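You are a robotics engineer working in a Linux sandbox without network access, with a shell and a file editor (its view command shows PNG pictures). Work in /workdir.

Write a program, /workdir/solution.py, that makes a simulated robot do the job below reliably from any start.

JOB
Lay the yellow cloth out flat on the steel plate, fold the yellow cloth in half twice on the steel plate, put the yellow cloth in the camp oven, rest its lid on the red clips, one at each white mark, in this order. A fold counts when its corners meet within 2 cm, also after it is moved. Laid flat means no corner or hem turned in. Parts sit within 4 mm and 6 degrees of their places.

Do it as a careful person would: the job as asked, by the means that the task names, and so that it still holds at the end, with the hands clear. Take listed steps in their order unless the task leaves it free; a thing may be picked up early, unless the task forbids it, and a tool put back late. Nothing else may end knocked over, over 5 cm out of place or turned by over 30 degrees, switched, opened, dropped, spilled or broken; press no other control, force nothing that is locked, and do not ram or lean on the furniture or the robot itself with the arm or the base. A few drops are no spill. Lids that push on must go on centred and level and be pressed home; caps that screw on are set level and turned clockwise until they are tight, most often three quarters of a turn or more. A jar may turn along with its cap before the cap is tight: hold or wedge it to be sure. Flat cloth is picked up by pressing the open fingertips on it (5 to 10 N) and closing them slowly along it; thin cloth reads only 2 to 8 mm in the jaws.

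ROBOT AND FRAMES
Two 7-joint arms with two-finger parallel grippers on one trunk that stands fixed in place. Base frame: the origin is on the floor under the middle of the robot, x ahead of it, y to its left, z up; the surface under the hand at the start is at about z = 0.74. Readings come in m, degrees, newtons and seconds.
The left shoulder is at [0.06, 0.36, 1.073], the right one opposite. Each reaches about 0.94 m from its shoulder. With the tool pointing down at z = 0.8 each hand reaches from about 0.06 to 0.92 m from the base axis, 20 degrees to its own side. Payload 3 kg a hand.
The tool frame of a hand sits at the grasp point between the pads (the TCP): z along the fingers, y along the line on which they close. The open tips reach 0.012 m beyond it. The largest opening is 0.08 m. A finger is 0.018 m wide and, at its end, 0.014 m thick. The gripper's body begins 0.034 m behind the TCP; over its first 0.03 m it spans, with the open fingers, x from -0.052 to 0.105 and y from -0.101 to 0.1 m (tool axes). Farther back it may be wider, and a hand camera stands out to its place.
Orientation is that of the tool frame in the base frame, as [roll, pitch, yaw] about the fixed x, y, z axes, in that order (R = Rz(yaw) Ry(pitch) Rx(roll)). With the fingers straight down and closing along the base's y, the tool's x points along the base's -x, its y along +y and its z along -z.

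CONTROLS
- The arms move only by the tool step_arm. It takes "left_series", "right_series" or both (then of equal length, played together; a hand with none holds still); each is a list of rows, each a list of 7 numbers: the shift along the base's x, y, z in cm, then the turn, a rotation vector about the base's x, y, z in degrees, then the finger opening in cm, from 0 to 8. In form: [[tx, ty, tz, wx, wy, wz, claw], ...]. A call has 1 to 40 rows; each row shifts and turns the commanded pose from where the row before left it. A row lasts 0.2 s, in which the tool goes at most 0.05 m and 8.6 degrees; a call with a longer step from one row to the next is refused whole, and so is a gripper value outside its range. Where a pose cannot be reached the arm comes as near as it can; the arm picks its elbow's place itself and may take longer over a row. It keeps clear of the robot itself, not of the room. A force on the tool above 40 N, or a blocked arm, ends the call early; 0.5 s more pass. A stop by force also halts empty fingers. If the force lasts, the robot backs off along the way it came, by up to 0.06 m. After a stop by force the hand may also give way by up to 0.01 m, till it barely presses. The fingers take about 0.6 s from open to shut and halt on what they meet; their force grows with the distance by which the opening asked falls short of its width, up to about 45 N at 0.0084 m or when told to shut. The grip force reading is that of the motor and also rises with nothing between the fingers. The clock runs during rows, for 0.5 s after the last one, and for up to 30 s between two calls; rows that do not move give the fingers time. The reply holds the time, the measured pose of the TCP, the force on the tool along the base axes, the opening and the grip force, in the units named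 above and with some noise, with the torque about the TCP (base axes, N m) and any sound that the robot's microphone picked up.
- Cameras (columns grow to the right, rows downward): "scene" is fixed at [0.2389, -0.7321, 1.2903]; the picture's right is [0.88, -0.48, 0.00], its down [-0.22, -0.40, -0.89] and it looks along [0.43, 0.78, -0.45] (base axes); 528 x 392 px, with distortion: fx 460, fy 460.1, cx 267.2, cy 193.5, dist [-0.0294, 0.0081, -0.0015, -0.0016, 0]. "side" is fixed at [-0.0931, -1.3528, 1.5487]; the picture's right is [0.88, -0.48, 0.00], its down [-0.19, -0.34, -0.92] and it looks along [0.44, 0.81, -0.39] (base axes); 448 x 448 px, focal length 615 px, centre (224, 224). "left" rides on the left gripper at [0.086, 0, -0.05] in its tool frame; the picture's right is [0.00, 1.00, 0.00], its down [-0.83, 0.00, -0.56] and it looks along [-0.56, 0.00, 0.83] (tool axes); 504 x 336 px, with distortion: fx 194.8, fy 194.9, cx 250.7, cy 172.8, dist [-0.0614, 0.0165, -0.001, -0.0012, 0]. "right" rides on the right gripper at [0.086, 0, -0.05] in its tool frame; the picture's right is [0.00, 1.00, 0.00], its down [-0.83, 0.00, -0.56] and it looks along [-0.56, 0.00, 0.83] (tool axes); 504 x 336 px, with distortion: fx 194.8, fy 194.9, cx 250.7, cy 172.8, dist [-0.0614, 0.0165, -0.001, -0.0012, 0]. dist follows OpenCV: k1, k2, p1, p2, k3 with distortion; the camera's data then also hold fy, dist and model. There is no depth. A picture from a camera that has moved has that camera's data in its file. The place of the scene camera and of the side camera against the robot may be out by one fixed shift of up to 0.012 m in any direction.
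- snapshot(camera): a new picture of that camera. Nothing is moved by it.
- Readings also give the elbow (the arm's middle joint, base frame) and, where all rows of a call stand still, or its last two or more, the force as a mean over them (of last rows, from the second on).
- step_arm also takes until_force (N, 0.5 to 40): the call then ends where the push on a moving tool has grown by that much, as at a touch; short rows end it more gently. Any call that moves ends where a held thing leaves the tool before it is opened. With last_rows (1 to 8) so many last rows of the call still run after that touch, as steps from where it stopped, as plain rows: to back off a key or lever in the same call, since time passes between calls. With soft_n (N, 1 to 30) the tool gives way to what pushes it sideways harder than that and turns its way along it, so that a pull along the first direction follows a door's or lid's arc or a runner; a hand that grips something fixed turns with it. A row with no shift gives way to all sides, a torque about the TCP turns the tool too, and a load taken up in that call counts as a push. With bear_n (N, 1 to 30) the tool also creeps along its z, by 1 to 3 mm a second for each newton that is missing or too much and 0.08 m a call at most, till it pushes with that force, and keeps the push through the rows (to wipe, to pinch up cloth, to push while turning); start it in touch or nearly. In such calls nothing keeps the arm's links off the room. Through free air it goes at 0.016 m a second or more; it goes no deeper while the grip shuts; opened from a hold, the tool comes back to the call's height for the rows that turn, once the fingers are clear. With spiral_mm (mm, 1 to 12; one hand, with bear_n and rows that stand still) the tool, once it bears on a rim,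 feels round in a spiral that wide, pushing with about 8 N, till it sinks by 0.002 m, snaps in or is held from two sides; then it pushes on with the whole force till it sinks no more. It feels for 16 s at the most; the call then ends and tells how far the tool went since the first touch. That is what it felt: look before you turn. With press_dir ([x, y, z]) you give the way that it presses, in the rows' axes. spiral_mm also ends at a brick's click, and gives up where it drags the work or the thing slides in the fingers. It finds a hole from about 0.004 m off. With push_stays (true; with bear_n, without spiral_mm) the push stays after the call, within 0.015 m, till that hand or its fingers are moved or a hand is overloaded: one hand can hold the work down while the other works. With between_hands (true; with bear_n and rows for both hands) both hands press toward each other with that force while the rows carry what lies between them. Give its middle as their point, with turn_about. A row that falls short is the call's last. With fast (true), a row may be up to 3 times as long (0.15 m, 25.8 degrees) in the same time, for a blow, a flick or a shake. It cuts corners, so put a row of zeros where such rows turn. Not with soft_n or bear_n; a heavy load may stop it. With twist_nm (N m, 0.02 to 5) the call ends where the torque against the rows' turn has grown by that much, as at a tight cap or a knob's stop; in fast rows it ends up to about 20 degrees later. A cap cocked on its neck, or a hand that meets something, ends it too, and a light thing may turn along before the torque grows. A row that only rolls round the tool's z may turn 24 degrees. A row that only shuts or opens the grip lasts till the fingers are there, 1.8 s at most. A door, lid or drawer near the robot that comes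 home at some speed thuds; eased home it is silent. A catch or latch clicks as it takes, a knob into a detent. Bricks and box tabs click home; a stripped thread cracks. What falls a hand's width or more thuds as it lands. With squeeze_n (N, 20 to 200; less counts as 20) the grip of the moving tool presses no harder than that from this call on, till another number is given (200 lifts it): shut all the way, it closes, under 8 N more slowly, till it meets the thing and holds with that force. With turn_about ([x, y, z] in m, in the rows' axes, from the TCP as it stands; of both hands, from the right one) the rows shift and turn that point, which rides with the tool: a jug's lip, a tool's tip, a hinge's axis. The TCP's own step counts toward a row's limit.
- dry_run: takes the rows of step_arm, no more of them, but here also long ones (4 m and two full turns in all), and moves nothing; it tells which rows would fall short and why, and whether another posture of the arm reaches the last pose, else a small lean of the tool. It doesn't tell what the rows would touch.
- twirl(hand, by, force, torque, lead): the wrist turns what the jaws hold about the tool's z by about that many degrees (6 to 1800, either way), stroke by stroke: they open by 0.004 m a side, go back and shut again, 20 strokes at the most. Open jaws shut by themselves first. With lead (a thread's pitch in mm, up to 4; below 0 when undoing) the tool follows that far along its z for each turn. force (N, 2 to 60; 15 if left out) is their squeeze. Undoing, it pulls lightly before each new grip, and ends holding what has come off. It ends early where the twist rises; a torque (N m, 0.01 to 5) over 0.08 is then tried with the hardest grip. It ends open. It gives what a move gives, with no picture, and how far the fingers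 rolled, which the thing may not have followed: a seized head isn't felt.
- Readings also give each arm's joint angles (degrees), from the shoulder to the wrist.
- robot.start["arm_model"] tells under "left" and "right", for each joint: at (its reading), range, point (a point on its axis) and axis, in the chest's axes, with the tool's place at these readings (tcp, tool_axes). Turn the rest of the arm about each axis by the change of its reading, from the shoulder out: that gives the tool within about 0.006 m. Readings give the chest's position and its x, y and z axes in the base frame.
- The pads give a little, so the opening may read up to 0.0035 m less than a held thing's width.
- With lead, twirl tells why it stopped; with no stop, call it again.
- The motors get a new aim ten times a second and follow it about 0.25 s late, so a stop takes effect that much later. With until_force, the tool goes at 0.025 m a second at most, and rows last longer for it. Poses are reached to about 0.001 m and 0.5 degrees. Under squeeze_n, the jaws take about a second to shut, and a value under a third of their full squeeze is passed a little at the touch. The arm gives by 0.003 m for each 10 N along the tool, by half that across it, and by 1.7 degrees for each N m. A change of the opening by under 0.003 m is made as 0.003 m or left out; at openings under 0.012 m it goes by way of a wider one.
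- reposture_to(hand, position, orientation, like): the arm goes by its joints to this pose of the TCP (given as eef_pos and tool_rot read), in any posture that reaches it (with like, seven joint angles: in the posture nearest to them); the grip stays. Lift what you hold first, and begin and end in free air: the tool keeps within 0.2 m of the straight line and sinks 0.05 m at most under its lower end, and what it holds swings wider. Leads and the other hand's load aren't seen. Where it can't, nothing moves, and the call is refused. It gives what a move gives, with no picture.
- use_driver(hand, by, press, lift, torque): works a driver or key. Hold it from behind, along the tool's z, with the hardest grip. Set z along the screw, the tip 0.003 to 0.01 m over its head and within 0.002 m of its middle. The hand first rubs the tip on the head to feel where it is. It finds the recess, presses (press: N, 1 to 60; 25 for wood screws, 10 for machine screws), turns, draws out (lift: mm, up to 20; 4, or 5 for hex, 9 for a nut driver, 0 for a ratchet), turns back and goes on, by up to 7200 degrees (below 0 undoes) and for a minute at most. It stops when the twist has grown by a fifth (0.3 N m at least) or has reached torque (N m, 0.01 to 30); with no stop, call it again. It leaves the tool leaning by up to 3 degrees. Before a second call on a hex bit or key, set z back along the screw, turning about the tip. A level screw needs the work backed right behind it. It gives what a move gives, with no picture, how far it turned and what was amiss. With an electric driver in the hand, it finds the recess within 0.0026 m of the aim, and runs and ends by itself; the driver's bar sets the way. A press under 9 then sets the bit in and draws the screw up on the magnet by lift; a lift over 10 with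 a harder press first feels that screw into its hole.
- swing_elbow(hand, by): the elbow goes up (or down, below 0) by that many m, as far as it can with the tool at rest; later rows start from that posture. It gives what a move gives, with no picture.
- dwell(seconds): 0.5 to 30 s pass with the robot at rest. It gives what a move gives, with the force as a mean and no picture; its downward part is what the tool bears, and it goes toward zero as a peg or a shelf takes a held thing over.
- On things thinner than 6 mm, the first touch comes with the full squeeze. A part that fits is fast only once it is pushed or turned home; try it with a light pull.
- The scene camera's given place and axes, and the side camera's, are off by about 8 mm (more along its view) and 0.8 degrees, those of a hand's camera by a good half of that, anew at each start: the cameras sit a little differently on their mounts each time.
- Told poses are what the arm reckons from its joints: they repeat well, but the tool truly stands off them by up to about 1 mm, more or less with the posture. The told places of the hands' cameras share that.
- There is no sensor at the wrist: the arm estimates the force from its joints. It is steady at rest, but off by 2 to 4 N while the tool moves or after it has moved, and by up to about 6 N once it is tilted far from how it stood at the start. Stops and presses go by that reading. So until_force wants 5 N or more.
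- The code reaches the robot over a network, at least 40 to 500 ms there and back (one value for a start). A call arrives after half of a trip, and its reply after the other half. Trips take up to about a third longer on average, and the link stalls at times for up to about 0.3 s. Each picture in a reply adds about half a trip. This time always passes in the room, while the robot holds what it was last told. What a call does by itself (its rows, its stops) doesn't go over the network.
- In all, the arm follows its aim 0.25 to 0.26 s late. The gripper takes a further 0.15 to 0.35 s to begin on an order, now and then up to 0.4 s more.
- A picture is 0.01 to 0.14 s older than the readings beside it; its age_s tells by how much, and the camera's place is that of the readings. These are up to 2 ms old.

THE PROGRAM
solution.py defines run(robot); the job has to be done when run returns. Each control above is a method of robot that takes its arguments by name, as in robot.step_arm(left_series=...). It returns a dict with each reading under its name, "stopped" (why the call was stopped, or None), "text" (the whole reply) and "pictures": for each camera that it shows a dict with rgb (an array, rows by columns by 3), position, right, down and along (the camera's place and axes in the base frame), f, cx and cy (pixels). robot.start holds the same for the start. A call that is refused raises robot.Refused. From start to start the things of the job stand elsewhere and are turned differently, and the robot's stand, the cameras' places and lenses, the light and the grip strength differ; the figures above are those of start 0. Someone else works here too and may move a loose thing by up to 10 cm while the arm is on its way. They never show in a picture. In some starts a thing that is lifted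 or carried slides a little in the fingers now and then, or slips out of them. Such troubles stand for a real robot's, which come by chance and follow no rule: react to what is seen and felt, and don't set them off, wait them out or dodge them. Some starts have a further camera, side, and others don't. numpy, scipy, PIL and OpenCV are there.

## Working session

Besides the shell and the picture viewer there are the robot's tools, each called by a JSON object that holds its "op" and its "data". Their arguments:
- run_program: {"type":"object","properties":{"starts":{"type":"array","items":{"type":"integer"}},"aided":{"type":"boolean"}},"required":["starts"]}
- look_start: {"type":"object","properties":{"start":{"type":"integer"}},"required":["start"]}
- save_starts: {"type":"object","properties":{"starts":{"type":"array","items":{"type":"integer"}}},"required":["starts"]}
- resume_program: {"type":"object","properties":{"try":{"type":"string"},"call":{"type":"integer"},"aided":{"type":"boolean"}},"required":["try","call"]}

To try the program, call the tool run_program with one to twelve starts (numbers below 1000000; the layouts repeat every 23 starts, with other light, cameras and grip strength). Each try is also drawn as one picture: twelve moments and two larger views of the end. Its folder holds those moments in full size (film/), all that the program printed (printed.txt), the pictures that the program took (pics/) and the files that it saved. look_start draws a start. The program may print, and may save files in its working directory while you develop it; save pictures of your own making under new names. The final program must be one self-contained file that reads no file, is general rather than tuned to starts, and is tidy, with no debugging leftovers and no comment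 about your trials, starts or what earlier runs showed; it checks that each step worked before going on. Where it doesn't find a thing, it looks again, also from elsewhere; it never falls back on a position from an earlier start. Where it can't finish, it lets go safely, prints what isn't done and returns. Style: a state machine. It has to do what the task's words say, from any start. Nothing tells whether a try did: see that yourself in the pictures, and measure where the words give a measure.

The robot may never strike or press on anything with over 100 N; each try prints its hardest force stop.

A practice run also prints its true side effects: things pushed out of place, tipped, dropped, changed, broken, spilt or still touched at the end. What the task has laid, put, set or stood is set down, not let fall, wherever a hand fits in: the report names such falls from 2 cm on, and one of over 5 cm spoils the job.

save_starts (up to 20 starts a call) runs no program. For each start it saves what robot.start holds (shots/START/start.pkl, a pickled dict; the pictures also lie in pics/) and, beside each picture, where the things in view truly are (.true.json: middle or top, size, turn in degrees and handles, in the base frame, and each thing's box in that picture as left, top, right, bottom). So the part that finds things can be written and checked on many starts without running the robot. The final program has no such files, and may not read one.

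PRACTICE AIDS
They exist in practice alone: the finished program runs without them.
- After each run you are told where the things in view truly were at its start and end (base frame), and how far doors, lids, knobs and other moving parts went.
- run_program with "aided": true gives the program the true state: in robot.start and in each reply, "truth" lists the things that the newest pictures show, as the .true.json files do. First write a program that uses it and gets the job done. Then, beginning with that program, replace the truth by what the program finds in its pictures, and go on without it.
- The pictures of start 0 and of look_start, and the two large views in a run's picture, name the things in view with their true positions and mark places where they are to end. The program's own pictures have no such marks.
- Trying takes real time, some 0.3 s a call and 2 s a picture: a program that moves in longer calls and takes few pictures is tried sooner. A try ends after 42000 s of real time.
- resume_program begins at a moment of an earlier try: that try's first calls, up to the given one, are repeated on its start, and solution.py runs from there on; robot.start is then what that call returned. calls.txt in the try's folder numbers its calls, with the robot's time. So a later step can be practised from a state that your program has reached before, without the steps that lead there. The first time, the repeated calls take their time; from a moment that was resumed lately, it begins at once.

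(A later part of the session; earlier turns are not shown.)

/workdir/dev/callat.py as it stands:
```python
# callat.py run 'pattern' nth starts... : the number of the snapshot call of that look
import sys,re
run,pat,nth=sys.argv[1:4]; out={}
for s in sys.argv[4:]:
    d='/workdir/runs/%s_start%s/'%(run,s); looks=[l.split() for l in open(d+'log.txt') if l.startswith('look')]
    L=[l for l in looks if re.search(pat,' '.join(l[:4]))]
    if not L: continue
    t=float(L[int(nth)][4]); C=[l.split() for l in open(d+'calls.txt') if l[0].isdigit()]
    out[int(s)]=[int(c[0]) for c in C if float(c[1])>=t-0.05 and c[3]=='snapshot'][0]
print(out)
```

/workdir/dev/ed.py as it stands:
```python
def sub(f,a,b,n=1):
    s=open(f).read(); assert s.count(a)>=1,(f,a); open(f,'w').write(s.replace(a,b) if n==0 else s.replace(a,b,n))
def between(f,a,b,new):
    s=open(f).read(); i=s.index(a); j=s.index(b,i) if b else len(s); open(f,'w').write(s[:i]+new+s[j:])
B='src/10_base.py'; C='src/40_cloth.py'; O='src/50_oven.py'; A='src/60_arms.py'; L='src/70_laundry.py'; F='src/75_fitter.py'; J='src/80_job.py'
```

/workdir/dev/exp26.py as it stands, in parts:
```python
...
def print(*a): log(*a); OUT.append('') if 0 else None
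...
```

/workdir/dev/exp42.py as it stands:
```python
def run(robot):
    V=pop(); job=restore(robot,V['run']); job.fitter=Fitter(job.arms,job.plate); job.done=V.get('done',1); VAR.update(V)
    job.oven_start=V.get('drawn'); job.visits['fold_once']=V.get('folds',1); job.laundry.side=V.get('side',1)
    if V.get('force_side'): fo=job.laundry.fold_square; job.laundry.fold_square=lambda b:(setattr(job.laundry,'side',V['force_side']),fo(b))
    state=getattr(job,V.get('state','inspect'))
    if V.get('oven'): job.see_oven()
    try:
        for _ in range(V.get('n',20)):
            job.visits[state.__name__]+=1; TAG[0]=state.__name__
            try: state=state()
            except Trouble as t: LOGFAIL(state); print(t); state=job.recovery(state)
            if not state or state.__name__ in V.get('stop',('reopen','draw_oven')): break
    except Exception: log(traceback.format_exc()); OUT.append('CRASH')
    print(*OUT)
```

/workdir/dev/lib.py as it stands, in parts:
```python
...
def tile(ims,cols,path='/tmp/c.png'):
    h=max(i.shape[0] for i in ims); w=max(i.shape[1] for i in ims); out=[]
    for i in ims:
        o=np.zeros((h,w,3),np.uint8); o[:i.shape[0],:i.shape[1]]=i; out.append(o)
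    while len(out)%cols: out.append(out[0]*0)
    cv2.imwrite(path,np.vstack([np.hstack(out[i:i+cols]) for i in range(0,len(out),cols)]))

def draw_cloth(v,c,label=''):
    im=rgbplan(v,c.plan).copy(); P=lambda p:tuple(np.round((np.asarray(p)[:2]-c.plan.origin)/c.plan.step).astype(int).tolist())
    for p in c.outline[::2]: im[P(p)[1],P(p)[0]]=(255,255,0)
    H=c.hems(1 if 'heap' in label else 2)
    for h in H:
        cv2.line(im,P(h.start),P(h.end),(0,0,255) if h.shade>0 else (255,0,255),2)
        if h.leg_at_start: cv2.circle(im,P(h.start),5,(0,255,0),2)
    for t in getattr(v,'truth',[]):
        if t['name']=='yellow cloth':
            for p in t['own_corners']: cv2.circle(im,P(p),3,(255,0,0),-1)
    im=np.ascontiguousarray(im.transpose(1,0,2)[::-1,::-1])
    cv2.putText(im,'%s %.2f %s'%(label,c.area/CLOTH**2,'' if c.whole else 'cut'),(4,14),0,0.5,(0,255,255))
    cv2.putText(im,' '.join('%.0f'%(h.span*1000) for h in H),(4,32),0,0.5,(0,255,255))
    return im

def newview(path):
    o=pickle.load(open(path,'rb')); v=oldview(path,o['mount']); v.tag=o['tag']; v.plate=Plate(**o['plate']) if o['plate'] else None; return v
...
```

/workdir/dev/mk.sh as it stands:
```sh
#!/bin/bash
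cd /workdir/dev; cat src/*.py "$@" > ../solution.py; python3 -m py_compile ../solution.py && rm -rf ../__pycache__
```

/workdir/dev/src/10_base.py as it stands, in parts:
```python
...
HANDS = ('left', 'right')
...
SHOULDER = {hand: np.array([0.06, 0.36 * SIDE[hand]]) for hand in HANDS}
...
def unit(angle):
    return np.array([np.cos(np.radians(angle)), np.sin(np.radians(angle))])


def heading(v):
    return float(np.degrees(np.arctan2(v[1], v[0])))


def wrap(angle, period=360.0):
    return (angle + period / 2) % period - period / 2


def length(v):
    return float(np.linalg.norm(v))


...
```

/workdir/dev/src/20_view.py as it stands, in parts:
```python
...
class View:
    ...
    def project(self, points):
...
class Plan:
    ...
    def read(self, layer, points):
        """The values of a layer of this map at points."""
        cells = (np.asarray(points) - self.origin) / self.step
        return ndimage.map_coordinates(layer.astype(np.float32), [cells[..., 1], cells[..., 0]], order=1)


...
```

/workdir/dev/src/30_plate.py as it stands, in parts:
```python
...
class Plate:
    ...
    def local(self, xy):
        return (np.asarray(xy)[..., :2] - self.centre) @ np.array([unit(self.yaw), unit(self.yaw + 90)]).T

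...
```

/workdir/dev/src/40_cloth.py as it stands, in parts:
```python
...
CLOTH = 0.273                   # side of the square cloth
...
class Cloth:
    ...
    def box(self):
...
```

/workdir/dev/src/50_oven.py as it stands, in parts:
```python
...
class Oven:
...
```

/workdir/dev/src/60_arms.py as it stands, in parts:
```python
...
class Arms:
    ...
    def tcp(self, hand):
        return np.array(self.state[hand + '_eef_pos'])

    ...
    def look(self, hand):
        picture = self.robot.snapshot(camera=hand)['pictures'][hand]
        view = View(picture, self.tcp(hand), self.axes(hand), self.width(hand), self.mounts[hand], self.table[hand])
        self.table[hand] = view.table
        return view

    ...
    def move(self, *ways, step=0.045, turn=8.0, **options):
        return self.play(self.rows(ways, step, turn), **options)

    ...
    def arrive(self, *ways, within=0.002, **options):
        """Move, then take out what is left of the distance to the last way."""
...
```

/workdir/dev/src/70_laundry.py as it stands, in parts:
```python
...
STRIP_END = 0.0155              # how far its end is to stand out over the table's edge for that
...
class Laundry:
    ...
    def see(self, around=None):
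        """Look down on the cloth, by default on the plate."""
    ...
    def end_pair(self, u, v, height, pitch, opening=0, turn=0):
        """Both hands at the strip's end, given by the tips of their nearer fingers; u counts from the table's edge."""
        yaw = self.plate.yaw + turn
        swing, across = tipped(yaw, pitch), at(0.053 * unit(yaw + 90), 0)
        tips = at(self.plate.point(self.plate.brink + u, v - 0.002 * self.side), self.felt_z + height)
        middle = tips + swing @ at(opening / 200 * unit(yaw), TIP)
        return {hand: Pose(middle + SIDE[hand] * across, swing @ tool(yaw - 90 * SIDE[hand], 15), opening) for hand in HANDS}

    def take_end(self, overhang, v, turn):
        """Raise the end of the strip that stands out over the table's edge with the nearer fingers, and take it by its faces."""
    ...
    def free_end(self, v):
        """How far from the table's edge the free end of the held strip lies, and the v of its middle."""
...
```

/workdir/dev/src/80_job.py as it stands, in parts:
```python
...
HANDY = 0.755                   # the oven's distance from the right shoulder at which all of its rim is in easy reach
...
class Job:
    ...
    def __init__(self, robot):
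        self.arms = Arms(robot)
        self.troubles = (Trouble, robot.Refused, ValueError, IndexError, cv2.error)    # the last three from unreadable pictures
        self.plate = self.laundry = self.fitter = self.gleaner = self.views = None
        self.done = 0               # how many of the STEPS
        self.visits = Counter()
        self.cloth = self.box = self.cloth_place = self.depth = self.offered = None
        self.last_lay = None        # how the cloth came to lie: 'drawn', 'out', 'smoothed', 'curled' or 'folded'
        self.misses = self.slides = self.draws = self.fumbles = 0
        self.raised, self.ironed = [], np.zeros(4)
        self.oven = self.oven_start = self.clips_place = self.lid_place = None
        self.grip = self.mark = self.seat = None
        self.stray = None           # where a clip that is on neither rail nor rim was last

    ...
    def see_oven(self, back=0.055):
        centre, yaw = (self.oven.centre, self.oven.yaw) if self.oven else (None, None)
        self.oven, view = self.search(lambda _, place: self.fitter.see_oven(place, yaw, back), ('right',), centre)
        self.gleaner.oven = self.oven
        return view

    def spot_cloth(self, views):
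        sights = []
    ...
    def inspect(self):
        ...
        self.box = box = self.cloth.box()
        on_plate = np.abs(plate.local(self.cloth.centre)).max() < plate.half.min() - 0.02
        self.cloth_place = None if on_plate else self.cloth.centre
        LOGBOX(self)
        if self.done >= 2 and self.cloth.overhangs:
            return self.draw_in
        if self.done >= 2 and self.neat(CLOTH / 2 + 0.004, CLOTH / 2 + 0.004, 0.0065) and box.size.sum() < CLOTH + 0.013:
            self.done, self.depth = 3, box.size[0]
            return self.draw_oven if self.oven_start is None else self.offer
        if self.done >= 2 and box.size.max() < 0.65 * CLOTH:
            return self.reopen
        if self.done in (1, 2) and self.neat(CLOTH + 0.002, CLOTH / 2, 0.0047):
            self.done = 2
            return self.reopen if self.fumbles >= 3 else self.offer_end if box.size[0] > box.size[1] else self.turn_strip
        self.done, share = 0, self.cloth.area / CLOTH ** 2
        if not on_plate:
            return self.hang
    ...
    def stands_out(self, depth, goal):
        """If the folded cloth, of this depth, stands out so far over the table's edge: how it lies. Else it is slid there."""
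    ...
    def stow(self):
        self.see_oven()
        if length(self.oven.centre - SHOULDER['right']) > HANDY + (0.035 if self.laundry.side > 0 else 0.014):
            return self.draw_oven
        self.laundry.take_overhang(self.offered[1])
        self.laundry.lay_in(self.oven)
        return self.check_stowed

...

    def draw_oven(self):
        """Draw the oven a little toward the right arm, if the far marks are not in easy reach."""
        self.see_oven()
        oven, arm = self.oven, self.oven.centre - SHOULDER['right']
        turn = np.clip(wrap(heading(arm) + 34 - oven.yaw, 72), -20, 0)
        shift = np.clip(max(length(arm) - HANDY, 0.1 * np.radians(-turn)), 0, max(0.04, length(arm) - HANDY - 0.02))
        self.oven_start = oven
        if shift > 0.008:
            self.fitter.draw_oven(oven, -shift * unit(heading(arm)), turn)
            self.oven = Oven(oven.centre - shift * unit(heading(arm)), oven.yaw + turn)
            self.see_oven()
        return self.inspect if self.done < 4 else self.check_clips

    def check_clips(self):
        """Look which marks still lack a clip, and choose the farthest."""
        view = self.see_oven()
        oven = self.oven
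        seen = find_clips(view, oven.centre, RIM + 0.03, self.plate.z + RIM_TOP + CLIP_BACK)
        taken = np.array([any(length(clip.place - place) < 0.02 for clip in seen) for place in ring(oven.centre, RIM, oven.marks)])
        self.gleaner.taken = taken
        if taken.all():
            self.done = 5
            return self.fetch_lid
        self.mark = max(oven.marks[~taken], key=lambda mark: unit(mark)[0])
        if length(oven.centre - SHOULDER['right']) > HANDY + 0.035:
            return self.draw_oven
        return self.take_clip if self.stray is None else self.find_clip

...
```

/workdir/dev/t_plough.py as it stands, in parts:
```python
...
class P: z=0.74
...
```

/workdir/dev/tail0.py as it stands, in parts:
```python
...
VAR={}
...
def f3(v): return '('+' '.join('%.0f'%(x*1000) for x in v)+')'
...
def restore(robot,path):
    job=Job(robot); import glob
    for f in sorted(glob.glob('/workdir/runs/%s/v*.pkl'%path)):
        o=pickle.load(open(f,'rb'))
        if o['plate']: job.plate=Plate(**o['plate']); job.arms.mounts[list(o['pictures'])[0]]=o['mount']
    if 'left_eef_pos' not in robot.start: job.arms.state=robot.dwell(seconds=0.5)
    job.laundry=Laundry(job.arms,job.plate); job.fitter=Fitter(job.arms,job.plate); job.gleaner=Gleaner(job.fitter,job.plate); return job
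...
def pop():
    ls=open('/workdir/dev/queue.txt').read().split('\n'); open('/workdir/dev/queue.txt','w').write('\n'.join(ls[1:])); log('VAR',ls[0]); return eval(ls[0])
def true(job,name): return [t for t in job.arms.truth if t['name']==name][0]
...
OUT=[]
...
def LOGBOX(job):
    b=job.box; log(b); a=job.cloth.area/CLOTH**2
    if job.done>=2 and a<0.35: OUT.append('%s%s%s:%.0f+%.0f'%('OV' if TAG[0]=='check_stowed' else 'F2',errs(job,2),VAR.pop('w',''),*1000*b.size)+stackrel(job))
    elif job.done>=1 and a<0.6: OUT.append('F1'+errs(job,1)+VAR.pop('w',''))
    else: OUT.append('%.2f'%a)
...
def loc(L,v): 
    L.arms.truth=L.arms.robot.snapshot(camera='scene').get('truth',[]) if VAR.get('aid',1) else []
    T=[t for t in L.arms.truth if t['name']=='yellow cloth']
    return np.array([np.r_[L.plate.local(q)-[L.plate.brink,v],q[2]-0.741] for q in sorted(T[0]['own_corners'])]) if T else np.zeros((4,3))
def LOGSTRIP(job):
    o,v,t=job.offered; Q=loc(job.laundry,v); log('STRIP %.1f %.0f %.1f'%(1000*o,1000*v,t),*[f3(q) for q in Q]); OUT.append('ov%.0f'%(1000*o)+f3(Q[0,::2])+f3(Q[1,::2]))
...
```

```bash
cd /workdir/dev; f=/workdir/runs/167_start328/log.txt; n=$(grep -n "^rest_lid: " $f | head -1 | cut -d: -f1); sed -n "$((n-30)),$((n+75))p" $f | cut -c1-190 | grep -v "File\|\^\^\|^    \|Traceback"; grep "^fetch_lid" /workdir/runs/167_start330/log.txt
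```

```text
  1754.5 r(702 -258 990) q25/-35/15 y181 w80.0 F(0 0 -0)  
  1757.7 r(761 -267 987) q65/-72/38 y180 w80.0 F(-1 1 2)  
  1758.8 r(761 -267 985) q64/-73/38 y180 w80.0 F(0 -1 2)  
look 92 rest_lid right 1758.8 (896 -309 767)(895 -309 774)(896 -311 773)(892 -318 769) 0.26 0.788
rim 189.0 0.8995 -0.0008
  1760.2 r(754 -268 985) q65/-74/38 y180 w80.0 F(2 2 0)  
  1765.0 r(656 55 919) q-8/-34/25 y180 w80.0 F(1 -0 0)  
  1766.1 r(656 55 919) q-7/-34/24 y180 w80.0 F(-1 -0 0)  
look 93 rest_lid right 1766.1 (896 -309 767)(895 -309 774)(896 -311 773)(892 -318 769) 0.26 0.788
rim 178.0 1.0 0.0003
  1767.7 r(634 40 980) q-5/-33/28 y180 w49.9 F(1 1 0)  
  1771.7 r(705 56 853) q0/0/59 y90 w49.9 F(-0 1 2)  
  1772.8 r(704 55 816) q0/-0/56 y90 w49.9 F(-1 -0 0)  
  1773.9 r(704 56 817) q0/-0/56 y90 w49.9 F(-1 -0 0)  
  1776.0 r(704 56 784) q0/-0/54 y90 w49.9 F(0 1 -1) {'until_force': 10} 
  1777.8 r(704 56 784) q0/-0/54 y90 w11.8 F(0 1 -0)  
  1781.5 r(705 56 895) q1/-1/63 y90 w11.8 F(-1 0 -7)  
  1785.7 r(811 -267 897) q-5/4/61 y76 w11.8 F(0 2 -7)  
  1787.2 r(810 -267 884) q-4/4/60 y76 w11.8 F(-0 1 -6)  
  1789.4 r(811 -267 879) q-4/4/60 y76 w11.8 F(-1 1 -3) {'until_force': 8} stopped in row 7 (right hand): the force on the tool changed by as much as was asked; the commanded pose now lies on
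<run_path>.Trouble: the lid does not come down on its seat

rest_lid: the lid does not come down on its seat
  1791.0 r(810 -267 904) q-4/4/62 y76 w11.8 F(-1 0 -7)  
  1795.1 r(704 56 904) q3/-2/64 y90 w11.8 F(-1 -0 -7)  
  1799.9 r(705 55 796) q1/-1/55 y90 w11.8 F(-0 0 -5)  
  1802.3 r(706 54 790) q1/-2/55 y90 w11.8 F(-1 -0 -6) {'until_force': 8} stopped in row 8 (right hand): the force on the tool changed by as much as was asked; the commanded pose now lies on 
  1805.0 r(705 54 790) q1/-2/55 y90 w49.9 F(-1 0 -0)  
  1806.6 r(705 54 850) q2/-2/59 y90 w49.9 F(0 1 -1)  
  1808.5 l(566 386 990) q-4/-0/48 y-90 w49.9 F(-1 -0 -2) r(705 54 850) q2/-2/59 y90 w49.9 F(1 1 -1)  
  1809.7 r(705 54 931) q2/-2/66 y90 w49.9 F(-0 1 0)  
  1811.0 r(649 18 980) q3/-2/61 y90 w79.7 F(1 2 1)  
  1815.1 r(702 -258 990) q24/-33/15 y181 w79.7 F(0 2 1)  
  1818.1 r(706 -267 986) q69/-73/35 y180 w79.7 F(2 1 -0)  
  1819.4 r(706 -267 986) q69/-74/34 y180 w79.7 F(2 0 -1)  
look 94 check_clips right 1819.4 (896 -309 767)(895 -309 774)(896 -311 773)(892 -318 769) 0.26 0.788
rim 237.0 0.8481 -0.0005
  1821.5 r(566 -274 991) q101/-75/26 y180 w79.7 F(2 2 0)  
  1822.6 l(620 389 991) q-4/1/51 y-90 w79.7 F(-1 -1 -2)  
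  1825.8 l(702 258 990) q25/-34/15 y-181 w79.7 F(-2 -0 -2)  
  1829.5 l(656 55 918) q60/-86/44 y-180 w79.7 F(-1 -1 -1)  
  1830.7 l(656 54 920) q61/-85/44 y-180 w79.7 F(-2 0 -1)  
look 95 fetch_lid left 1830.7 (896 -309 767)(895 -309 774)(896 -311 773)(892 -318 769) 0.26 0.788
rim 226.0 1.0 0.0003
  1832.1 l(655 55 930) q62/-84/44 y-180 w79.7 F(-0 -1 -2)  
  1834.5 l(566 385 990) q98/-74/26 y-180 w79.7 F(-1 -0 -2)  
  1836.0 r(701 -251 990) q68/-71/34 y180 w79.7 F(-1 1 1)  
  1839.2 r(702 -258 989) q25/-36/15 y181 w79.7 F(-0 1 -0)  
  1842.5 r(761 -266 986) q64/-73/38 y180 w79.7 F(-0 0 2)  
  1843.7 r(761 -268 986) q64/-72/39 y180 w79.7 F(1 1 -0)  
look 96 rest_lid right 1843.7 (896 -309 767)(895 -309 774)(896 -311 773)(892 -318 769) 0.26 0.788
rim 196.0 0.8878 -0.0007
  1845.0 r(754 -269 986) q66/-73/39 y180 w79.7 F(2 1 0)  
  1849.7 r(658 53 920) q-8/-34/24 y180 w79.7 F(1 0 0)  
  1850.8 r(657 54 918) q-8/-34/24 y180 w79.7 F(2 1 -1)  
look 97 rest_lid right 1850.8 (896 -309 767)(895 -309 774)(896 -311 773)(892 -318 769) 0.26 0.788
rim 177.0 1.0 0.0004
  1853.0 r(635 38 980) q-6/-33/28 y180 w49.9 F(0 2 -1)  
  1856.9 r(705 55 852) q0/-0/60 y90 w49.9 F(-0 -1 -0)  
  1858.0 r(705 54 817) q0/-1/56 y90 w49.9 F(0 0 0)  
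  1860.2 r(706 54 782) q1/-1/54 y90 w49.9 F(0 -0 1) {'until_force': 10} 
  1862.3 r(706 55 782) q1/-1/54 y90 w0.0 F(-1 -0 1)  
<run_path>.Slipped: the handle of the lid is not in the fingers

rest_lid: the handle of the lid is not in the fingers
  1863.9 l(566 385 991) q99/-74/26 y-180 w49.9 F(0 -0 -2) r(706 55 782) q1/-1/54 y90 w50.5 F(-1 -0 1)  
  1865.4 r(706 54 931) q2/-1/66 y90 w50.5 F(-0 1 -0)  
  1866.6 r(648 18 979) q2/-1/61 y90 w80.0 F(1 -0 -0)  
  1870.5 r(702 -259 990) q24/-34/15 y181 w80.0 F(1 2 1)  
  1873.4 r(706 -268 986) q70/-74/35 y180 w80.0 F(0 1 -0)  
  1874.6 r(706 -267 987) q70/-74/35 y180 w80.0 F(1 1 -0)  
look 98 check_clips right 1874.6 (896 -309 767)(895 -309 774)(896 -311 773)(892 -318 769) 0.26 0.788
rim 240.0 0.8417 -0.0005
  1876.6 r(564 -275 990) q101/-75/26 y180 w80.0 F(2 1 1)  
  1879.0 l(709 393 991) q72/-70/32 y-180 w80.0 F(0 -0 -1)  
  1883.1 l(702 258 989) q25/-35/15 y-181 w80.0 F(0 1 -1)  
  1887.0 l(657 53 919) q60/-86/44 y-180 w80.0 F(-2 -1 -2)  
  1888.1 l(656 55 919) q60/-86/44 y-180 w80.0 F(-1 -2 -2)  
look 99 fetch_lid left 1888.1 (896 -309 767)(895 -309 774)(896 -311 773)(892 -318 769) 0.26 0.788
  1889.8 l(706 13 919) q57/-83/48 y-180 w80.0 F(0 -0 -1)  
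look 100 fetch_lid left 1889.8 (896 -309 767)(895 -309 774)(896 -311 773)(892 -318 769) 0.26 0.788
rim 207.0 1.0 0.0003
  1892.2 l(677 27 980) q64/-77/50 y-180 w49.9 F(0 1 -2)  
  1896.9 l(756 10 852) q2/-2/62 y-90 w49.9 F(-0 -1 -4)  
fetch_lid: a hand lost its hold
```

```bash
cd /workdir/dev; cat > /tmp/e.py <<'EOF'
from ed import *
between(J,"    def draw_oven(self):","    def check_clips(self):",'''    def oven_draw(self):
        """The shift toward the right arm and the turn that bring the far marks within easy reach."""
        arm = self.oven.centre - SHOULDER['right']
        turned = wrap(self.oven.yaw - self.oven_yaw, 180)
        turn = np.clip(wrap(heading(arm) + 34 - self.oven.yaw, 72), np.clip(-25 - turned, -20, 0), 0)
        shift = np.clip(max(length(arm) - HANDY, 0.1 * np.radians(-turn)), 0, max(0.04, length(arm) - HANDY - 0.02))
        return -shift * unit(heading(arm)), turn

    def oven_is_handy(self, spare):
        return length(self.oven.centre - SHOULDER['right']) < HANDY + spare and self.oven_draw()[1] > -7

    def draw_oven(self):
        """Draw the oven a little toward the right arm, if the far marks are not in easy reach."""
        self.see_oven()
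        oven, (shift, turn) = self.oven, self.oven_draw()
        if length(shift) > 0.008:
            self.fitter.draw_oven(oven, shift, turn)
            self.oven = Oven(oven.centre + shift, oven.yaw + turn)
            self.see_oven()
        self.oven_drawn = True
        return self.inspect if self.done < 4 else self.check_clips

''')
sub(J,"self.oven = self.oven_start = self.clips_place = self.lid_place = None","self.oven = self.oven_yaw = self.clips_place = self.lid_place = None\n        self.oven_drawn = False")
sub(J,"return self.draw_oven if self.oven_start is None else self.offer","return self.offer if self.oven_drawn else self.draw_oven")
sub(J,"if length(self.oven.centre - SHOULDER['right']) > HANDY + (0.035 if self.laundry.side > 0 else 0.014):","if not self.oven_is_handy(0.035 if self.laundry.side > 0 else 0.014):")
sub(J,"        if length(oven.centre - SHOULDER['right']) > HANDY + 0.035:\n","        if unit(self.mark)[0] > 0 and not self.oven_is_handy(0.035):\n")
sub(J,"        self.gleaner.oven = self.oven\n","        self.gleaner.oven = self.oven\n        if self.oven_yaw is None:\n            self.oven_yaw = self.oven.yaw\n")
EOF
PYTHONPATH=. python3 /tmp/e.py; sed -i "s/job.oven_start=V.get('drawn');/job.oven_drawn=V.get('drawn',False);/" exp42.py; python3 callat.py 167 'offer_end' -1 339 335 329 332 338 333; python3 callat.py 167 'draw_oven' 0 339
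cat > exp48.py <<'EOF'
def run(robot):
    V=pop(); job=restore(robot,V['run']); VAR.update(V); arms=job.arms; L=job.laundry; L.side=V.get('side',1); job.done=2
    L.felt_z=V.get('felt',0.7435); TAG[0]='offer_end'
    job.box=L.see().box(); job.offered=job.stands_out(CLOTH,STRIP_END)
    while not job.offered: job.offered=job.stands_out(CLOTH,STRIP_END)
    LOGSTRIP(job); TAG[0]='fold_again'; L.take_end(*job.offered); v=job.offered[1]
    def way(u,height,pitch=0,opening=0): return L.end_pair(u,v,height,pitch,opening)
    def st(tag,pics=False):
        Q=loc(L,v); print(tag,f3(np.r_[L.plate.local(arms.tcp('left'))-[L.plate.brink,v],arms.tcp('left')[2]-0.741]),*[f3(q) for q in Q[np.argsort(Q[:,2])]])
        if pics: TAG[0]=tag; [arms.look(h) for h in HANDS]
    arms.move(way(0.01, 0.07, 20), way(0.03, 0.16, 10), way(0.02, 0.27, 5), step=0.02, turn=5)
    arms.move(way(-0.055, 0.28), way(-0.055, 0.2), way(0.02, 0.15), way(0.1, 0.135), way(0.207, 0.135),
              way(0.175, 0.128, 8), way(0.14, 0.105, 16), way(0.14, 0.105, 16), step=0.02, turn=5)
    st('A'); end,v=L.free_end(v); print('end',f3([end]))
    arms.move(way(end+0.06,0.06,24),step=0.012); st('B')
    arms.move(way(end+0.04,0.04,25),step=0.008); st('C',1)
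    arms.move(way(end+0.025,0.025,26),step=0.008); st('D',1)
    arms.arrive(way(end+0.015,0.016,26),step=0.008); st('E',1)
    arms.move(*[way(end + u, 0.016, 26, opening) for u, opening in ((0.012, 1), (0.006, 2), (-0.004, 3))], step=0.002); st('F')
    arms.move(way(end - 0.012, 0.06, 15, 3), step=0.012); st('G')
    TAG[0]='inspect'; L.see(); print(*OUT)
EOF
grep -n "felt_z\|^STRIP" /workdir/runs/167_start339/log.txt | head -3; grep -B3 "look.*offer_end" /workdir/runs/167_start33[59]/log.txt | cut -c1-150 | tail; grep -h "bear_n': 6" /workdir/runs/167_start339/log.txt | tail -5
```

```text
{339: 299, 335: 1698, 329: 193, 332: 575, 338: 215, 333: 206}
{339: 334}
282:STRIP 15.2 14 -0.0 (-14 67 -6) (-10 71 1) (258 65 0) (259 66 7)
--
/workdir/runs/167_start335/log.txt-  3157.0 l(677 100 980) q-0/0/58 y-14 w79.6 F(2 -0 1)  
/workdir/runs/167_start335/log.txt-  3162.8 l(620 125 1018) q-18/-42/16 y-179 w79.6 F(-3 2 2)  
/workdir/runs/167_start335/log.txt-  3164.0 l(620 125 1018) q-18/-42/16 y-179 w79.6 F(-3 2 2)  
/workdir/runs/167_start335/log.txt:look 121 offer_end left 3164.0 (531 35 735)(803 34 743)(803 31 751)(539 34 743) 0.5 0.754
--
/workdir/runs/167_start339/log.txt-  519.6 l(667 99 980) q-1/1/57 y-16 w79.6 F(-0 0 -1)  
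/workdir/runs/167_start339/log.txt-  524.4 l(620 124 1019) q-19/-41/17 y-179 w79.6 F(1 -1 -1)  
/workdir/runs/167_start339/log.txt-  525.4 l(620 124 1019) q-19/-40/17 y-179 w79.6 F(1 -2 -1)  
/workdir/runs/167_start339/log.txt:look 29 offer_end left 525.4 (807 165 748)(806 164 741)(534 166 735)(538 170 742) 0.49 0.764
  494.6 l(726 100 755) q22/-27/46 y-60 w79.6 F(-1 0 4) {'bear_n': 6} 
  514.2 l(726 101 755) q-2/2/42 y-15 w79.6 F(-1 -1 6) {'bear_n': 6} 
  516.6 l(669 99 755) q-2/2/35 y-16 w79.6 F(3 -0 7) {'bear_n': 6} 
  622.8 l(654 93 757) q7/-10/34 y-15 w79.6 F(-1 -1 5) {'bear_n': 6} 
  625.2 l(594 99 757) q7/-10/27 y-15 w79.7 F(4 1 8) {'bear_n': 6} 
```

```bash
cd /workdir/dev; ./mk.sh tail0.py exp48.py; cat > queue.txt <<'EOF'
dict(run='167_start339',felt=0.742,side=1)
dict(run='167_start329',felt=0.742,side=1)
dict(run='167_start338',felt=0.742,side=1)
EOF
```

```text
(no output)
```

{"op": "resume_program", "data": {"try": "167_start339", "call": 299, "aided": true}}

```text
start 339: the program ran to its end; ended at 587 s after 47 calls; force stops 0; side effects: none; picture: runs/168_start339/film.png
truly, at the start (base frame, m): yellow cloth middle [0.676, 0.537, 0.759], its own corners [[0.671, 0.546, 0.741], [0.682, 0.451, 0.746], [0.697, 0.456, 0.763], [0.602, 0.611, 0.741]], 29% lying open; steel plate top [0.765, 0.085, 0.74], turned -90.0 degrees; oven top [0.828, -0.233, 0.766], turned -82.0 degrees; camp oven middle [0.828, -0.233, 0.786], turned -82.0 degrees; rim clip middle [0.604, -0.116, 0.76], turned -84.0 degrees; rim clip middle [0.609, -0.169, 0.76], turned -84.0 degrees; rim clip middle [0.615, -0.223, 0.76], turned -84.0 degrees; rim clip middle [0.621, -0.277, 0.76], turned -84.0 degrees; rim clip middle [0.627, -0.331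, 0.76], turned -84.0 degrees; camp oven lid middle [0.951, 0.46, 0.766], turned -106.0 degrees; clip board middle [0.615, -0.223, 0.752], turned -84.0 degrees
truly, at the end (base frame, m): yellow cloth middle [0.653, 0.096, 0.744], its own corners [[0.584, 0.161, 0.741], [0.584, 0.155, 0.743], [0.588, 0.159, 0.744], [0.593, 0.163, 0.746]], 27% lying open; steel plate top [0.765, 0.085, 0.74], turned -90.0 degrees; oven top [0.828, -0.233, 0.766], turned -82.0 degrees; camp oven middle [0.828, -0.233, 0.786], turned -82.0 degrees; rim clip middle [0.604, -0.116, 0.76], turned -84.0 degrees; rim clip middle [0.609, -0.169, 0.76], turned -84.0 degrees; rim clip middle [0.615, -0.223, 0.76], turned -84.0 degrees; rim clip middle [0.621, -0.277, 0.76], turned -84.0 degrees; rim clip middle [0.627, -0.331, 0.76], turned -84.0 degrees; camp oven lid middle [0.951, 0.46, 0.766], turned -106.0 degrees; clip board middle [0.615, -0.223, 0.752], turned -84.0 degrees
A (137 51 118) (37 61 2) (38 56 5) (139 69 110) (138 65 112)
end (38)
B (93 51 71) (37 67 2) (38 62 6) (97 69 64) (95 66 65)
C (73 51 53) (37 67 3) (38 62 6) (77 69 45) (76 66 46)
D (58 51 36) (37 67 3) (37 62 8) (62 69 29) (61 65 30)
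E (49 52 28) (35 67 0) (35 62 5) (53 70 20) (51 66 22)
F (42 50 34) (36 68 0) (36 62 2) (40 66 3) (45 70 5)
G (38 51 76) (36 68 0) (36 62 2) (40 66 3) (45 70 5)
ov15(-14 -6)(-10 1) e38/37,38
```

{"op": "resume_program", "data": {"try": "167_start329", "call": 193, "aided": true}}

```text
start 329: the program ran to its end; ended at 390 s after 47 calls; force stops 0; side effects: none; picture: runs/169_start329/film.png
truly, at the start (base frame, m): yellow cloth middle [0.676, 0.537, 0.759], its own corners [[0.672, 0.545, 0.741], [0.682, 0.451, 0.746], [0.697, 0.455, 0.763], [0.602, 0.611, 0.741]], 29% lying open; steel plate top [0.765, 0.085, 0.74], turned -90.0 degrees; oven top [0.83, -0.256, 0.766], turned -88.0 degrees; camp oven middle [0.83, -0.256, 0.786], turned -88.0 degrees; rim clip middle [0.595, -0.131, 0.76], turned -89.0 degrees; rim clip middle [0.596, -0.185, 0.76], turned -89.0 degrees; rim clip middle [0.597, -0.239, 0.76], turned -89.0 degrees; rim clip middle [0.598, -0.293, 0.76], turned -89.0 degrees; rim clip middle [0.6, -0.347, 0.76], turned -89.0 degrees; camp oven lid middle [0.923, 0.426, 0.766], turned -86.0 degrees; clip board middle [0.597, -0.239, 0.752], turned -89.0 degrees
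truly, at the end (base frame, m): yellow cloth middle [0.646, 0.104, 0.745], its own corners [[0.579, 0.167, 0.747], [0.58, 0.164, 0.744], [0.577, 0.166, 0.742], [0.583, 0.17, 0.741]], 27% lying open; steel plate top [0.765, 0.085, 0.74], turned -90.0 degrees; oven top [0.83, -0.256, 0.766], turned -88.0 degrees; camp oven middle [0.83, -0.256, 0.786], turned -88.0 degrees; rim clip middle [0.595, -0.131, 0.76], turned -89.0 degrees; rim clip middle [0.596, -0.185, 0.76], turned -89.0 degrees; rim clip middle [0.597, -0.239, 0.76], turned -89.0 degrees; rim clip middle [0.598, -0.293, 0.76], turned -89.0 degrees; rim clip middle [0.6, -0.347, 0.76], turned -89.0 degrees; camp oven lid middle [0.923, 0.426, 0.766], turned -86.0 degrees; clip board middle [0.597, -0.239, 0.752], turned -89.0 degrees
A (136 50 117) (42 69 0) (35 64 2) (137 59 114) (137 63 119)
end (34)
B (89 51 72) (42 68 0) (35 63 2) (91 59 69) (89 64 74)
C (70 51 51) (42 68 0) (35 63 2) (72 59 48) (70 63 53)
D (54 51 37) (41 68 0) (35 63 1) (56 59 34) (54 63 38)
E (44 51 28) (36 67 0) (29 62 1) (46 60 25) (44 64 29)
F (39 51 34) (36 67 0) (30 63 1) (33 61 3) (32 64 6)
G (34 52 77) (36 67 0) (30 63 1) (33 61 3) (32 64 6)
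ov15(-15 -2)(-14 -4) e34/35,42
```

{"op": "resume_program", "data": {"try": "167_start338", "call": 215, "aided": true}}

```text
start 338: the program ran to its end; ended at 462 s after 47 calls; force stops 0; side effects: none; picture: runs/170_start338/film.png
truly, at the start (base frame, m): yellow cloth middle [0.676, 0.537, 0.759], its own corners [[0.672, 0.545, 0.741], [0.682, 0.451, 0.746], [0.697, 0.455, 0.763], [0.602, 0.611, 0.741]], 29% lying open; steel plate top [0.765, 0.085, 0.74], turned -90.0 degrees; oven top [0.821, -0.274, 0.766], turned -89.0 degrees; camp oven middle [0.821, -0.274, 0.786], turned -89.0 degrees; rim clip middle [0.62, -0.116, 0.76], turned -88.0 degrees; rim clip middle [0.622, -0.17, 0.76], turned -88.0 degrees; rim clip middle [0.624, -0.224, 0.76], turned -88.0 degrees; rim clip middle [0.626, -0.278, 0.76], turned -88.0 degrees; rim clip middle [0.628, -0.332, 0.76], turned -88.0 degrees; camp oven lid middle [0.933, 0.465, 0.766], turned -87.0 degrees; clip board middle [0.624, -0.224, 0.752], turned -88.0 degrees
truly, at the end (base frame, m): yellow cloth middle [0.647, 0.105, 0.744], its own corners [[0.582, 0.174, 0.745], [0.584, 0.17, 0.744], [0.584, 0.172, 0.742], [0.586, 0.175, 0.741]], 26% lying open; steel plate top [0.765, 0.085, 0.74], turned -90.0 degrees; oven top [0.821, -0.274, 0.766], turned -89.0 degrees; camp oven middle [0.821, -0.274, 0.786], turned -89.0 degrees; rim clip middle [0.62, -0.116, 0.76], turned -88.0 degrees; rim clip middle [0.622, -0.17, 0.76], turned -88.0 degrees; rim clip middle [0.624, -0.224, 0.76], turned -88.0 degrees; rim clip middle [0.626, -0.278, 0.76], turned -88.0 degrees; rim clip middle [0.628, -0.332, 0.76], turned -88.0 degrees; camp oven lid middle [0.933,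 0.465, 0.766], turned -87.0 degrees; clip board middle [0.624, -0.224, 0.752], turned -88.0 degrees
A (137 52 117) (40 72 3) (38 69 5) (137 62 113) (137 65 118)
end (36)
B (91 51 72) (40 68 3) (38 65 5) (92 62 68) (91 65 73)
C (71 51 52) (40 68 3) (38 65 5) (73 62 48) (71 65 53)
D (55 51 37) (40 68 3) (38 65 5) (56 62 33) (55 65 38)
E (45 51 27) (40 68 3) (38 66 4) (46 61 23) (45 64 29)
F (39 51 34) (40 69 0) (38 66 1) (38 64 3) (36 68 4)
G (35 50 77) (40 69 0) (38 66 1) (38 64 3) (36 68 4)
ov15(-17 -1)(-14 -5) e36/38,40
```

```bash
cd /workdir/dev; cat > /tmp/v.py <<'EOF'
from lib import *
ims=[]
for r in ('168_start339','169_start329','170_start338'):
    for f in sorted(glob.glob('/workdir/runs/%s/v*.pkl'%r)):
        v=newview(f)
        if v.tag in 'DE' and v.hand=='left':
            im=cv2.resize(v.rgb[90:300,120:380,::-1],None,fx=2.4,fy=2.4,interpolation=cv2.INTER_CUBIC)
            for t in v.truth:
                if t['name']=='yellow cloth':
                    for p in t['own_corners']:
                        q=(v.project(np.array([p]))[0]-(120,90)+0.5)*2.4; cv2.circle(im,tuple(int(x) for x in q),3,(255,0,0) if p[2]<0.752 else (0,0,255),-1)
            cv2.putText(im,r+v.tag,(4,14),0,0.5,(0,255,255)); ims.append(im)
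tile(ims[0::2]+ims[1::2],3)
EOF
PYTHONPATH=. python3 /tmp/v.py
```

```text
Traceback (most recent call last):
  File "/tmp/v.py", line 1, in <module>
    from lib import *
  File "/workdir/dev/lib.py", line 2, in <module>
    exec(''.join(open(f).read() for f in sorted(glob.glob('/workdir/dev/src/*.py'))))
    ~~~~^^^^^^^^^^^^^^^^^^^^^^^^^^^^^^^^^^^^^^^^^^^^^^^^^^^^^^^^^^^^^^^^^^^^^^^^^^^^^
  File "<string>", line 12, in <module>
ModuleNotFoundError: No module named 'cv2'
```

View /tmp/c.png

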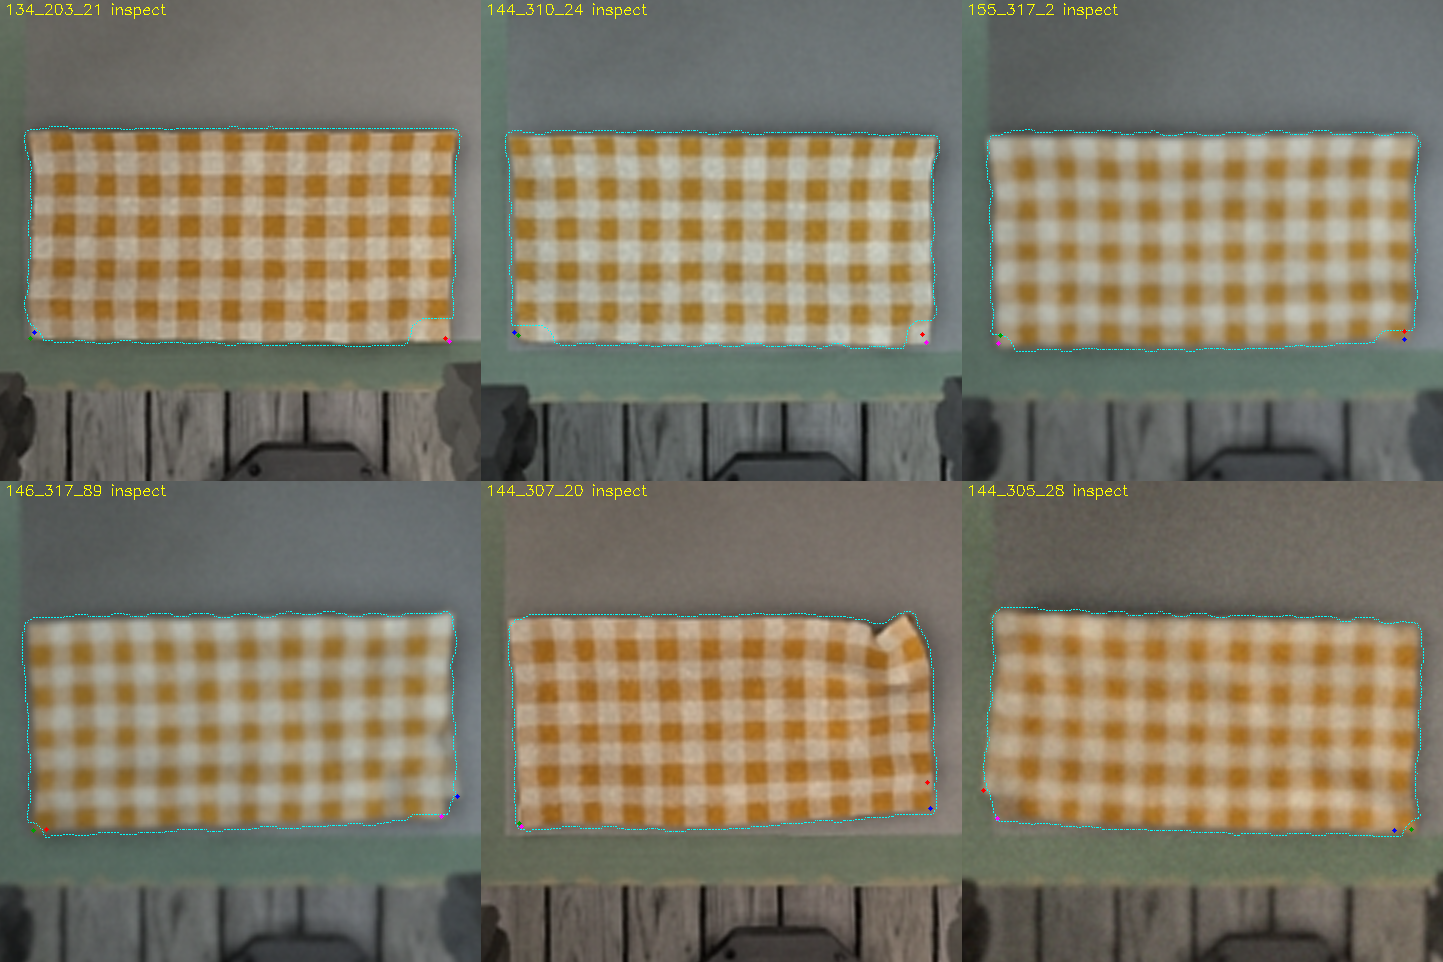

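```bash
cd /workdir/dev; cp /tmp/v.py t_tab.py; python3 t_tab.py
```

```text
(no output)
```

View /tmp/c.png

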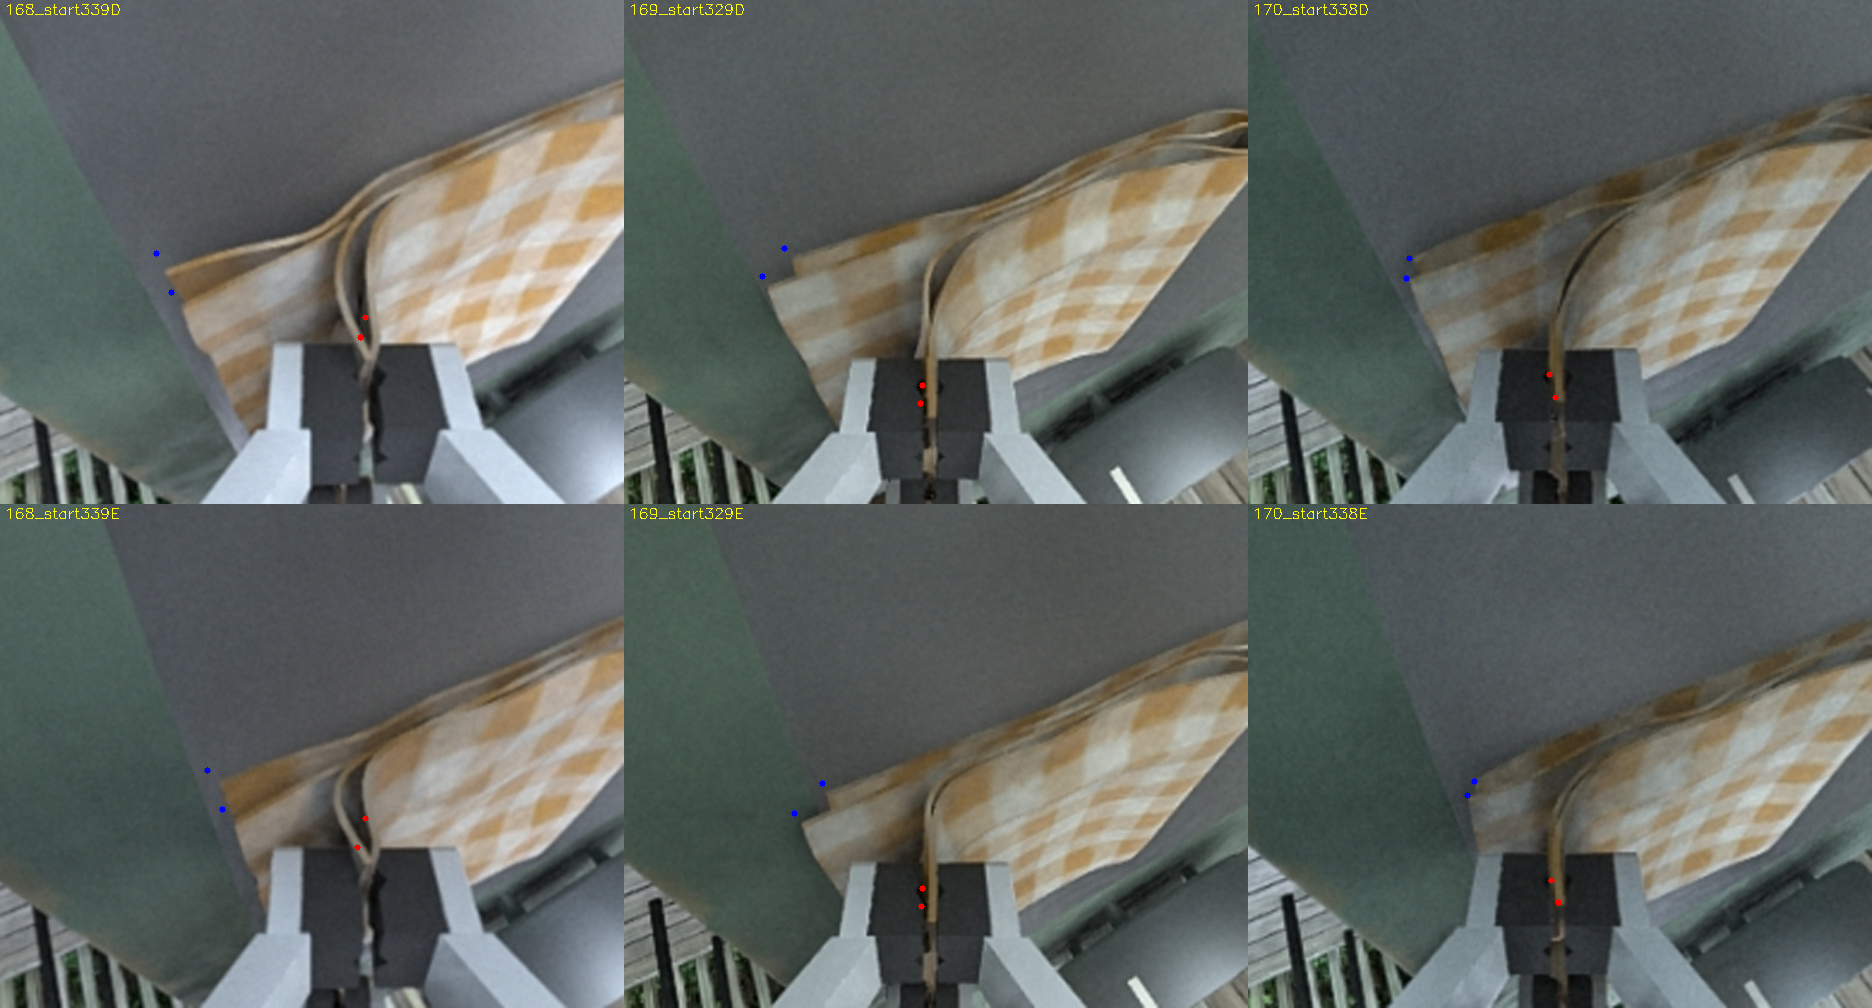

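```bash
cd /workdir/dev; python3 - <<'EOF'
s=open('exp48.py').read()
i=s.index("    arms.move(way(end+0.06,0.06,24)"); j=s.index("    TAG[0]='inspect'")
s=s[:i]+'''    P=V['path']
    arms.move(way(end+P[0][0]/1000,P[0][1]/1000,24),step=0.012); st('B')
    arms.arrive(way(end+P[1][0]/1000,P[1][1]/1000,26),step=0.008); st('D',1)
    e=end+P[2]/1000
    arms.arrive(way(e,0.016,26),step=0.008); st('E',1)
    arms.move(*[way(e + u, 0.016, 26, opening) for u, opening in ((-0.003, 1), (-0.009, 2), (-0.019, 3))], step=0.002)
    arms.move(way(e - 0.027, 0.06, 15, 3), step=0.012); st('G')
'''+s[j:]
s=s.replace("TAG[0]='inspect'; L.see(); print(*OUT)","TAG[0]='inspect'; job.cloth=L.see(); job.box=job.cloth.box(); LOGBOX(job); print(*OUT,true(job,'yellow cloth')['top_z'])")
open('exp48.py','w').write(s)
EOF
./mk.sh tail0.py exp48.py; cat > queue.txt <<'EOF'
dict(run='167_start339',felt=0.742,side=1,path=((52,64),(17,34),13))
dict(run='167_start329',felt=0.742,side=1,path=((52,64),(17,34),13))
dict(run='167_start329',felt=0.742,side=1,path=((45,70),(12,40),13))
dict(run='167_start338',felt=0.742,side=1,path=((52,64),(17,34),13))
EOF
```

```text
(no output)
```

{"op": "resume_program", "data": {"try": "167_start339", "call": 299, "aided": true}}

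```text
start 339: the program ran to its end; ended at 585 s after 42 calls; force stops 0; side effects: none; picture: runs/171_start339/film.png
truly, at the start (base frame, m): yellow cloth middle [0.676, 0.537, 0.759], its own corners [[0.671, 0.546, 0.741], [0.682, 0.451, 0.746], [0.697, 0.456, 0.763], [0.602, 0.611, 0.741]], 29% lying open; steel plate top [0.765, 0.085, 0.74], turned -90.0 degrees; oven top [0.828, -0.233, 0.766], turned -82.0 degrees; camp oven middle [0.828, -0.233, 0.786], turned -82.0 degrees; rim clip middle [0.604, -0.116, 0.76], turned -84.0 degrees; rim clip middle [0.609, -0.169, 0.76], turned -84.0 degrees; rim clip middle [0.615, -0.223, 0.76], turned -84.0 degrees; rim clip middle [0.621, -0.277, 0.76], turned -84.0 degrees; rim clip middle [0.627, -0.331, 0.76], turned -84.0 degrees; camp oven lid middle [0.951, 0.46, 0.766], turned -106.0 degrees; clip board middle [0.615, -0.223, 0.752], turned -84.0 degrees
truly, at the end (base frame, m): yellow cloth middle [0.649, 0.099, 0.744], its own corners [[0.584, 0.166, 0.741], [0.585, 0.161, 0.743], [0.582, 0.162, 0.744], [0.587, 0.166, 0.745]], 25% lying open; steel plate top [0.765, 0.085, 0.74], turned -90.0 degrees; oven top [0.828, -0.233, 0.766], turned -82.0 degrees; camp oven middle [0.828, -0.233, 0.786], turned -82.0 degrees; rim clip middle [0.604, -0.116, 0.76], turned -84.0 degrees; rim clip middle [0.609, -0.169, 0.76], turned -84.0 degrees; rim clip middle [0.615, -0.223, 0.76], turned -84.0 degrees; rim clip middle [0.621, -0.277, 0.76], turned -84.0 degrees; rim clip middle [0.627, -0.331, 0.76], turned -84.0 degrees; camp oven lid middle [0.951, 0.46, 0.766], turned -106.0 degrees; clip board middle [0.615, -0.223, 0.752], turned -84.0 degrees
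A (137 52 117) (35 66 3) (37 62 5) (140 70 109) (138 66 111)
end (35)
B (82 51 76) (35 68 3) (37 64 5) (86 70 68) (84 66 69)
D (46 51 46) (35 68 3) (37 64 5) (51 69 38) (49 65 40)
E (43 51 27) (37 69 0) (37 64 2) (47 69 20) (46 65 21)
G (32 50 77) (36 69 0) (37 64 2) (34 65 3) (39 69 4)
ov14(-14 -6)(-10 1) e35/35,37 F2[6]2.8/2.5:139+139(1 -5)(-2 -4)(3 0) 0.762
```

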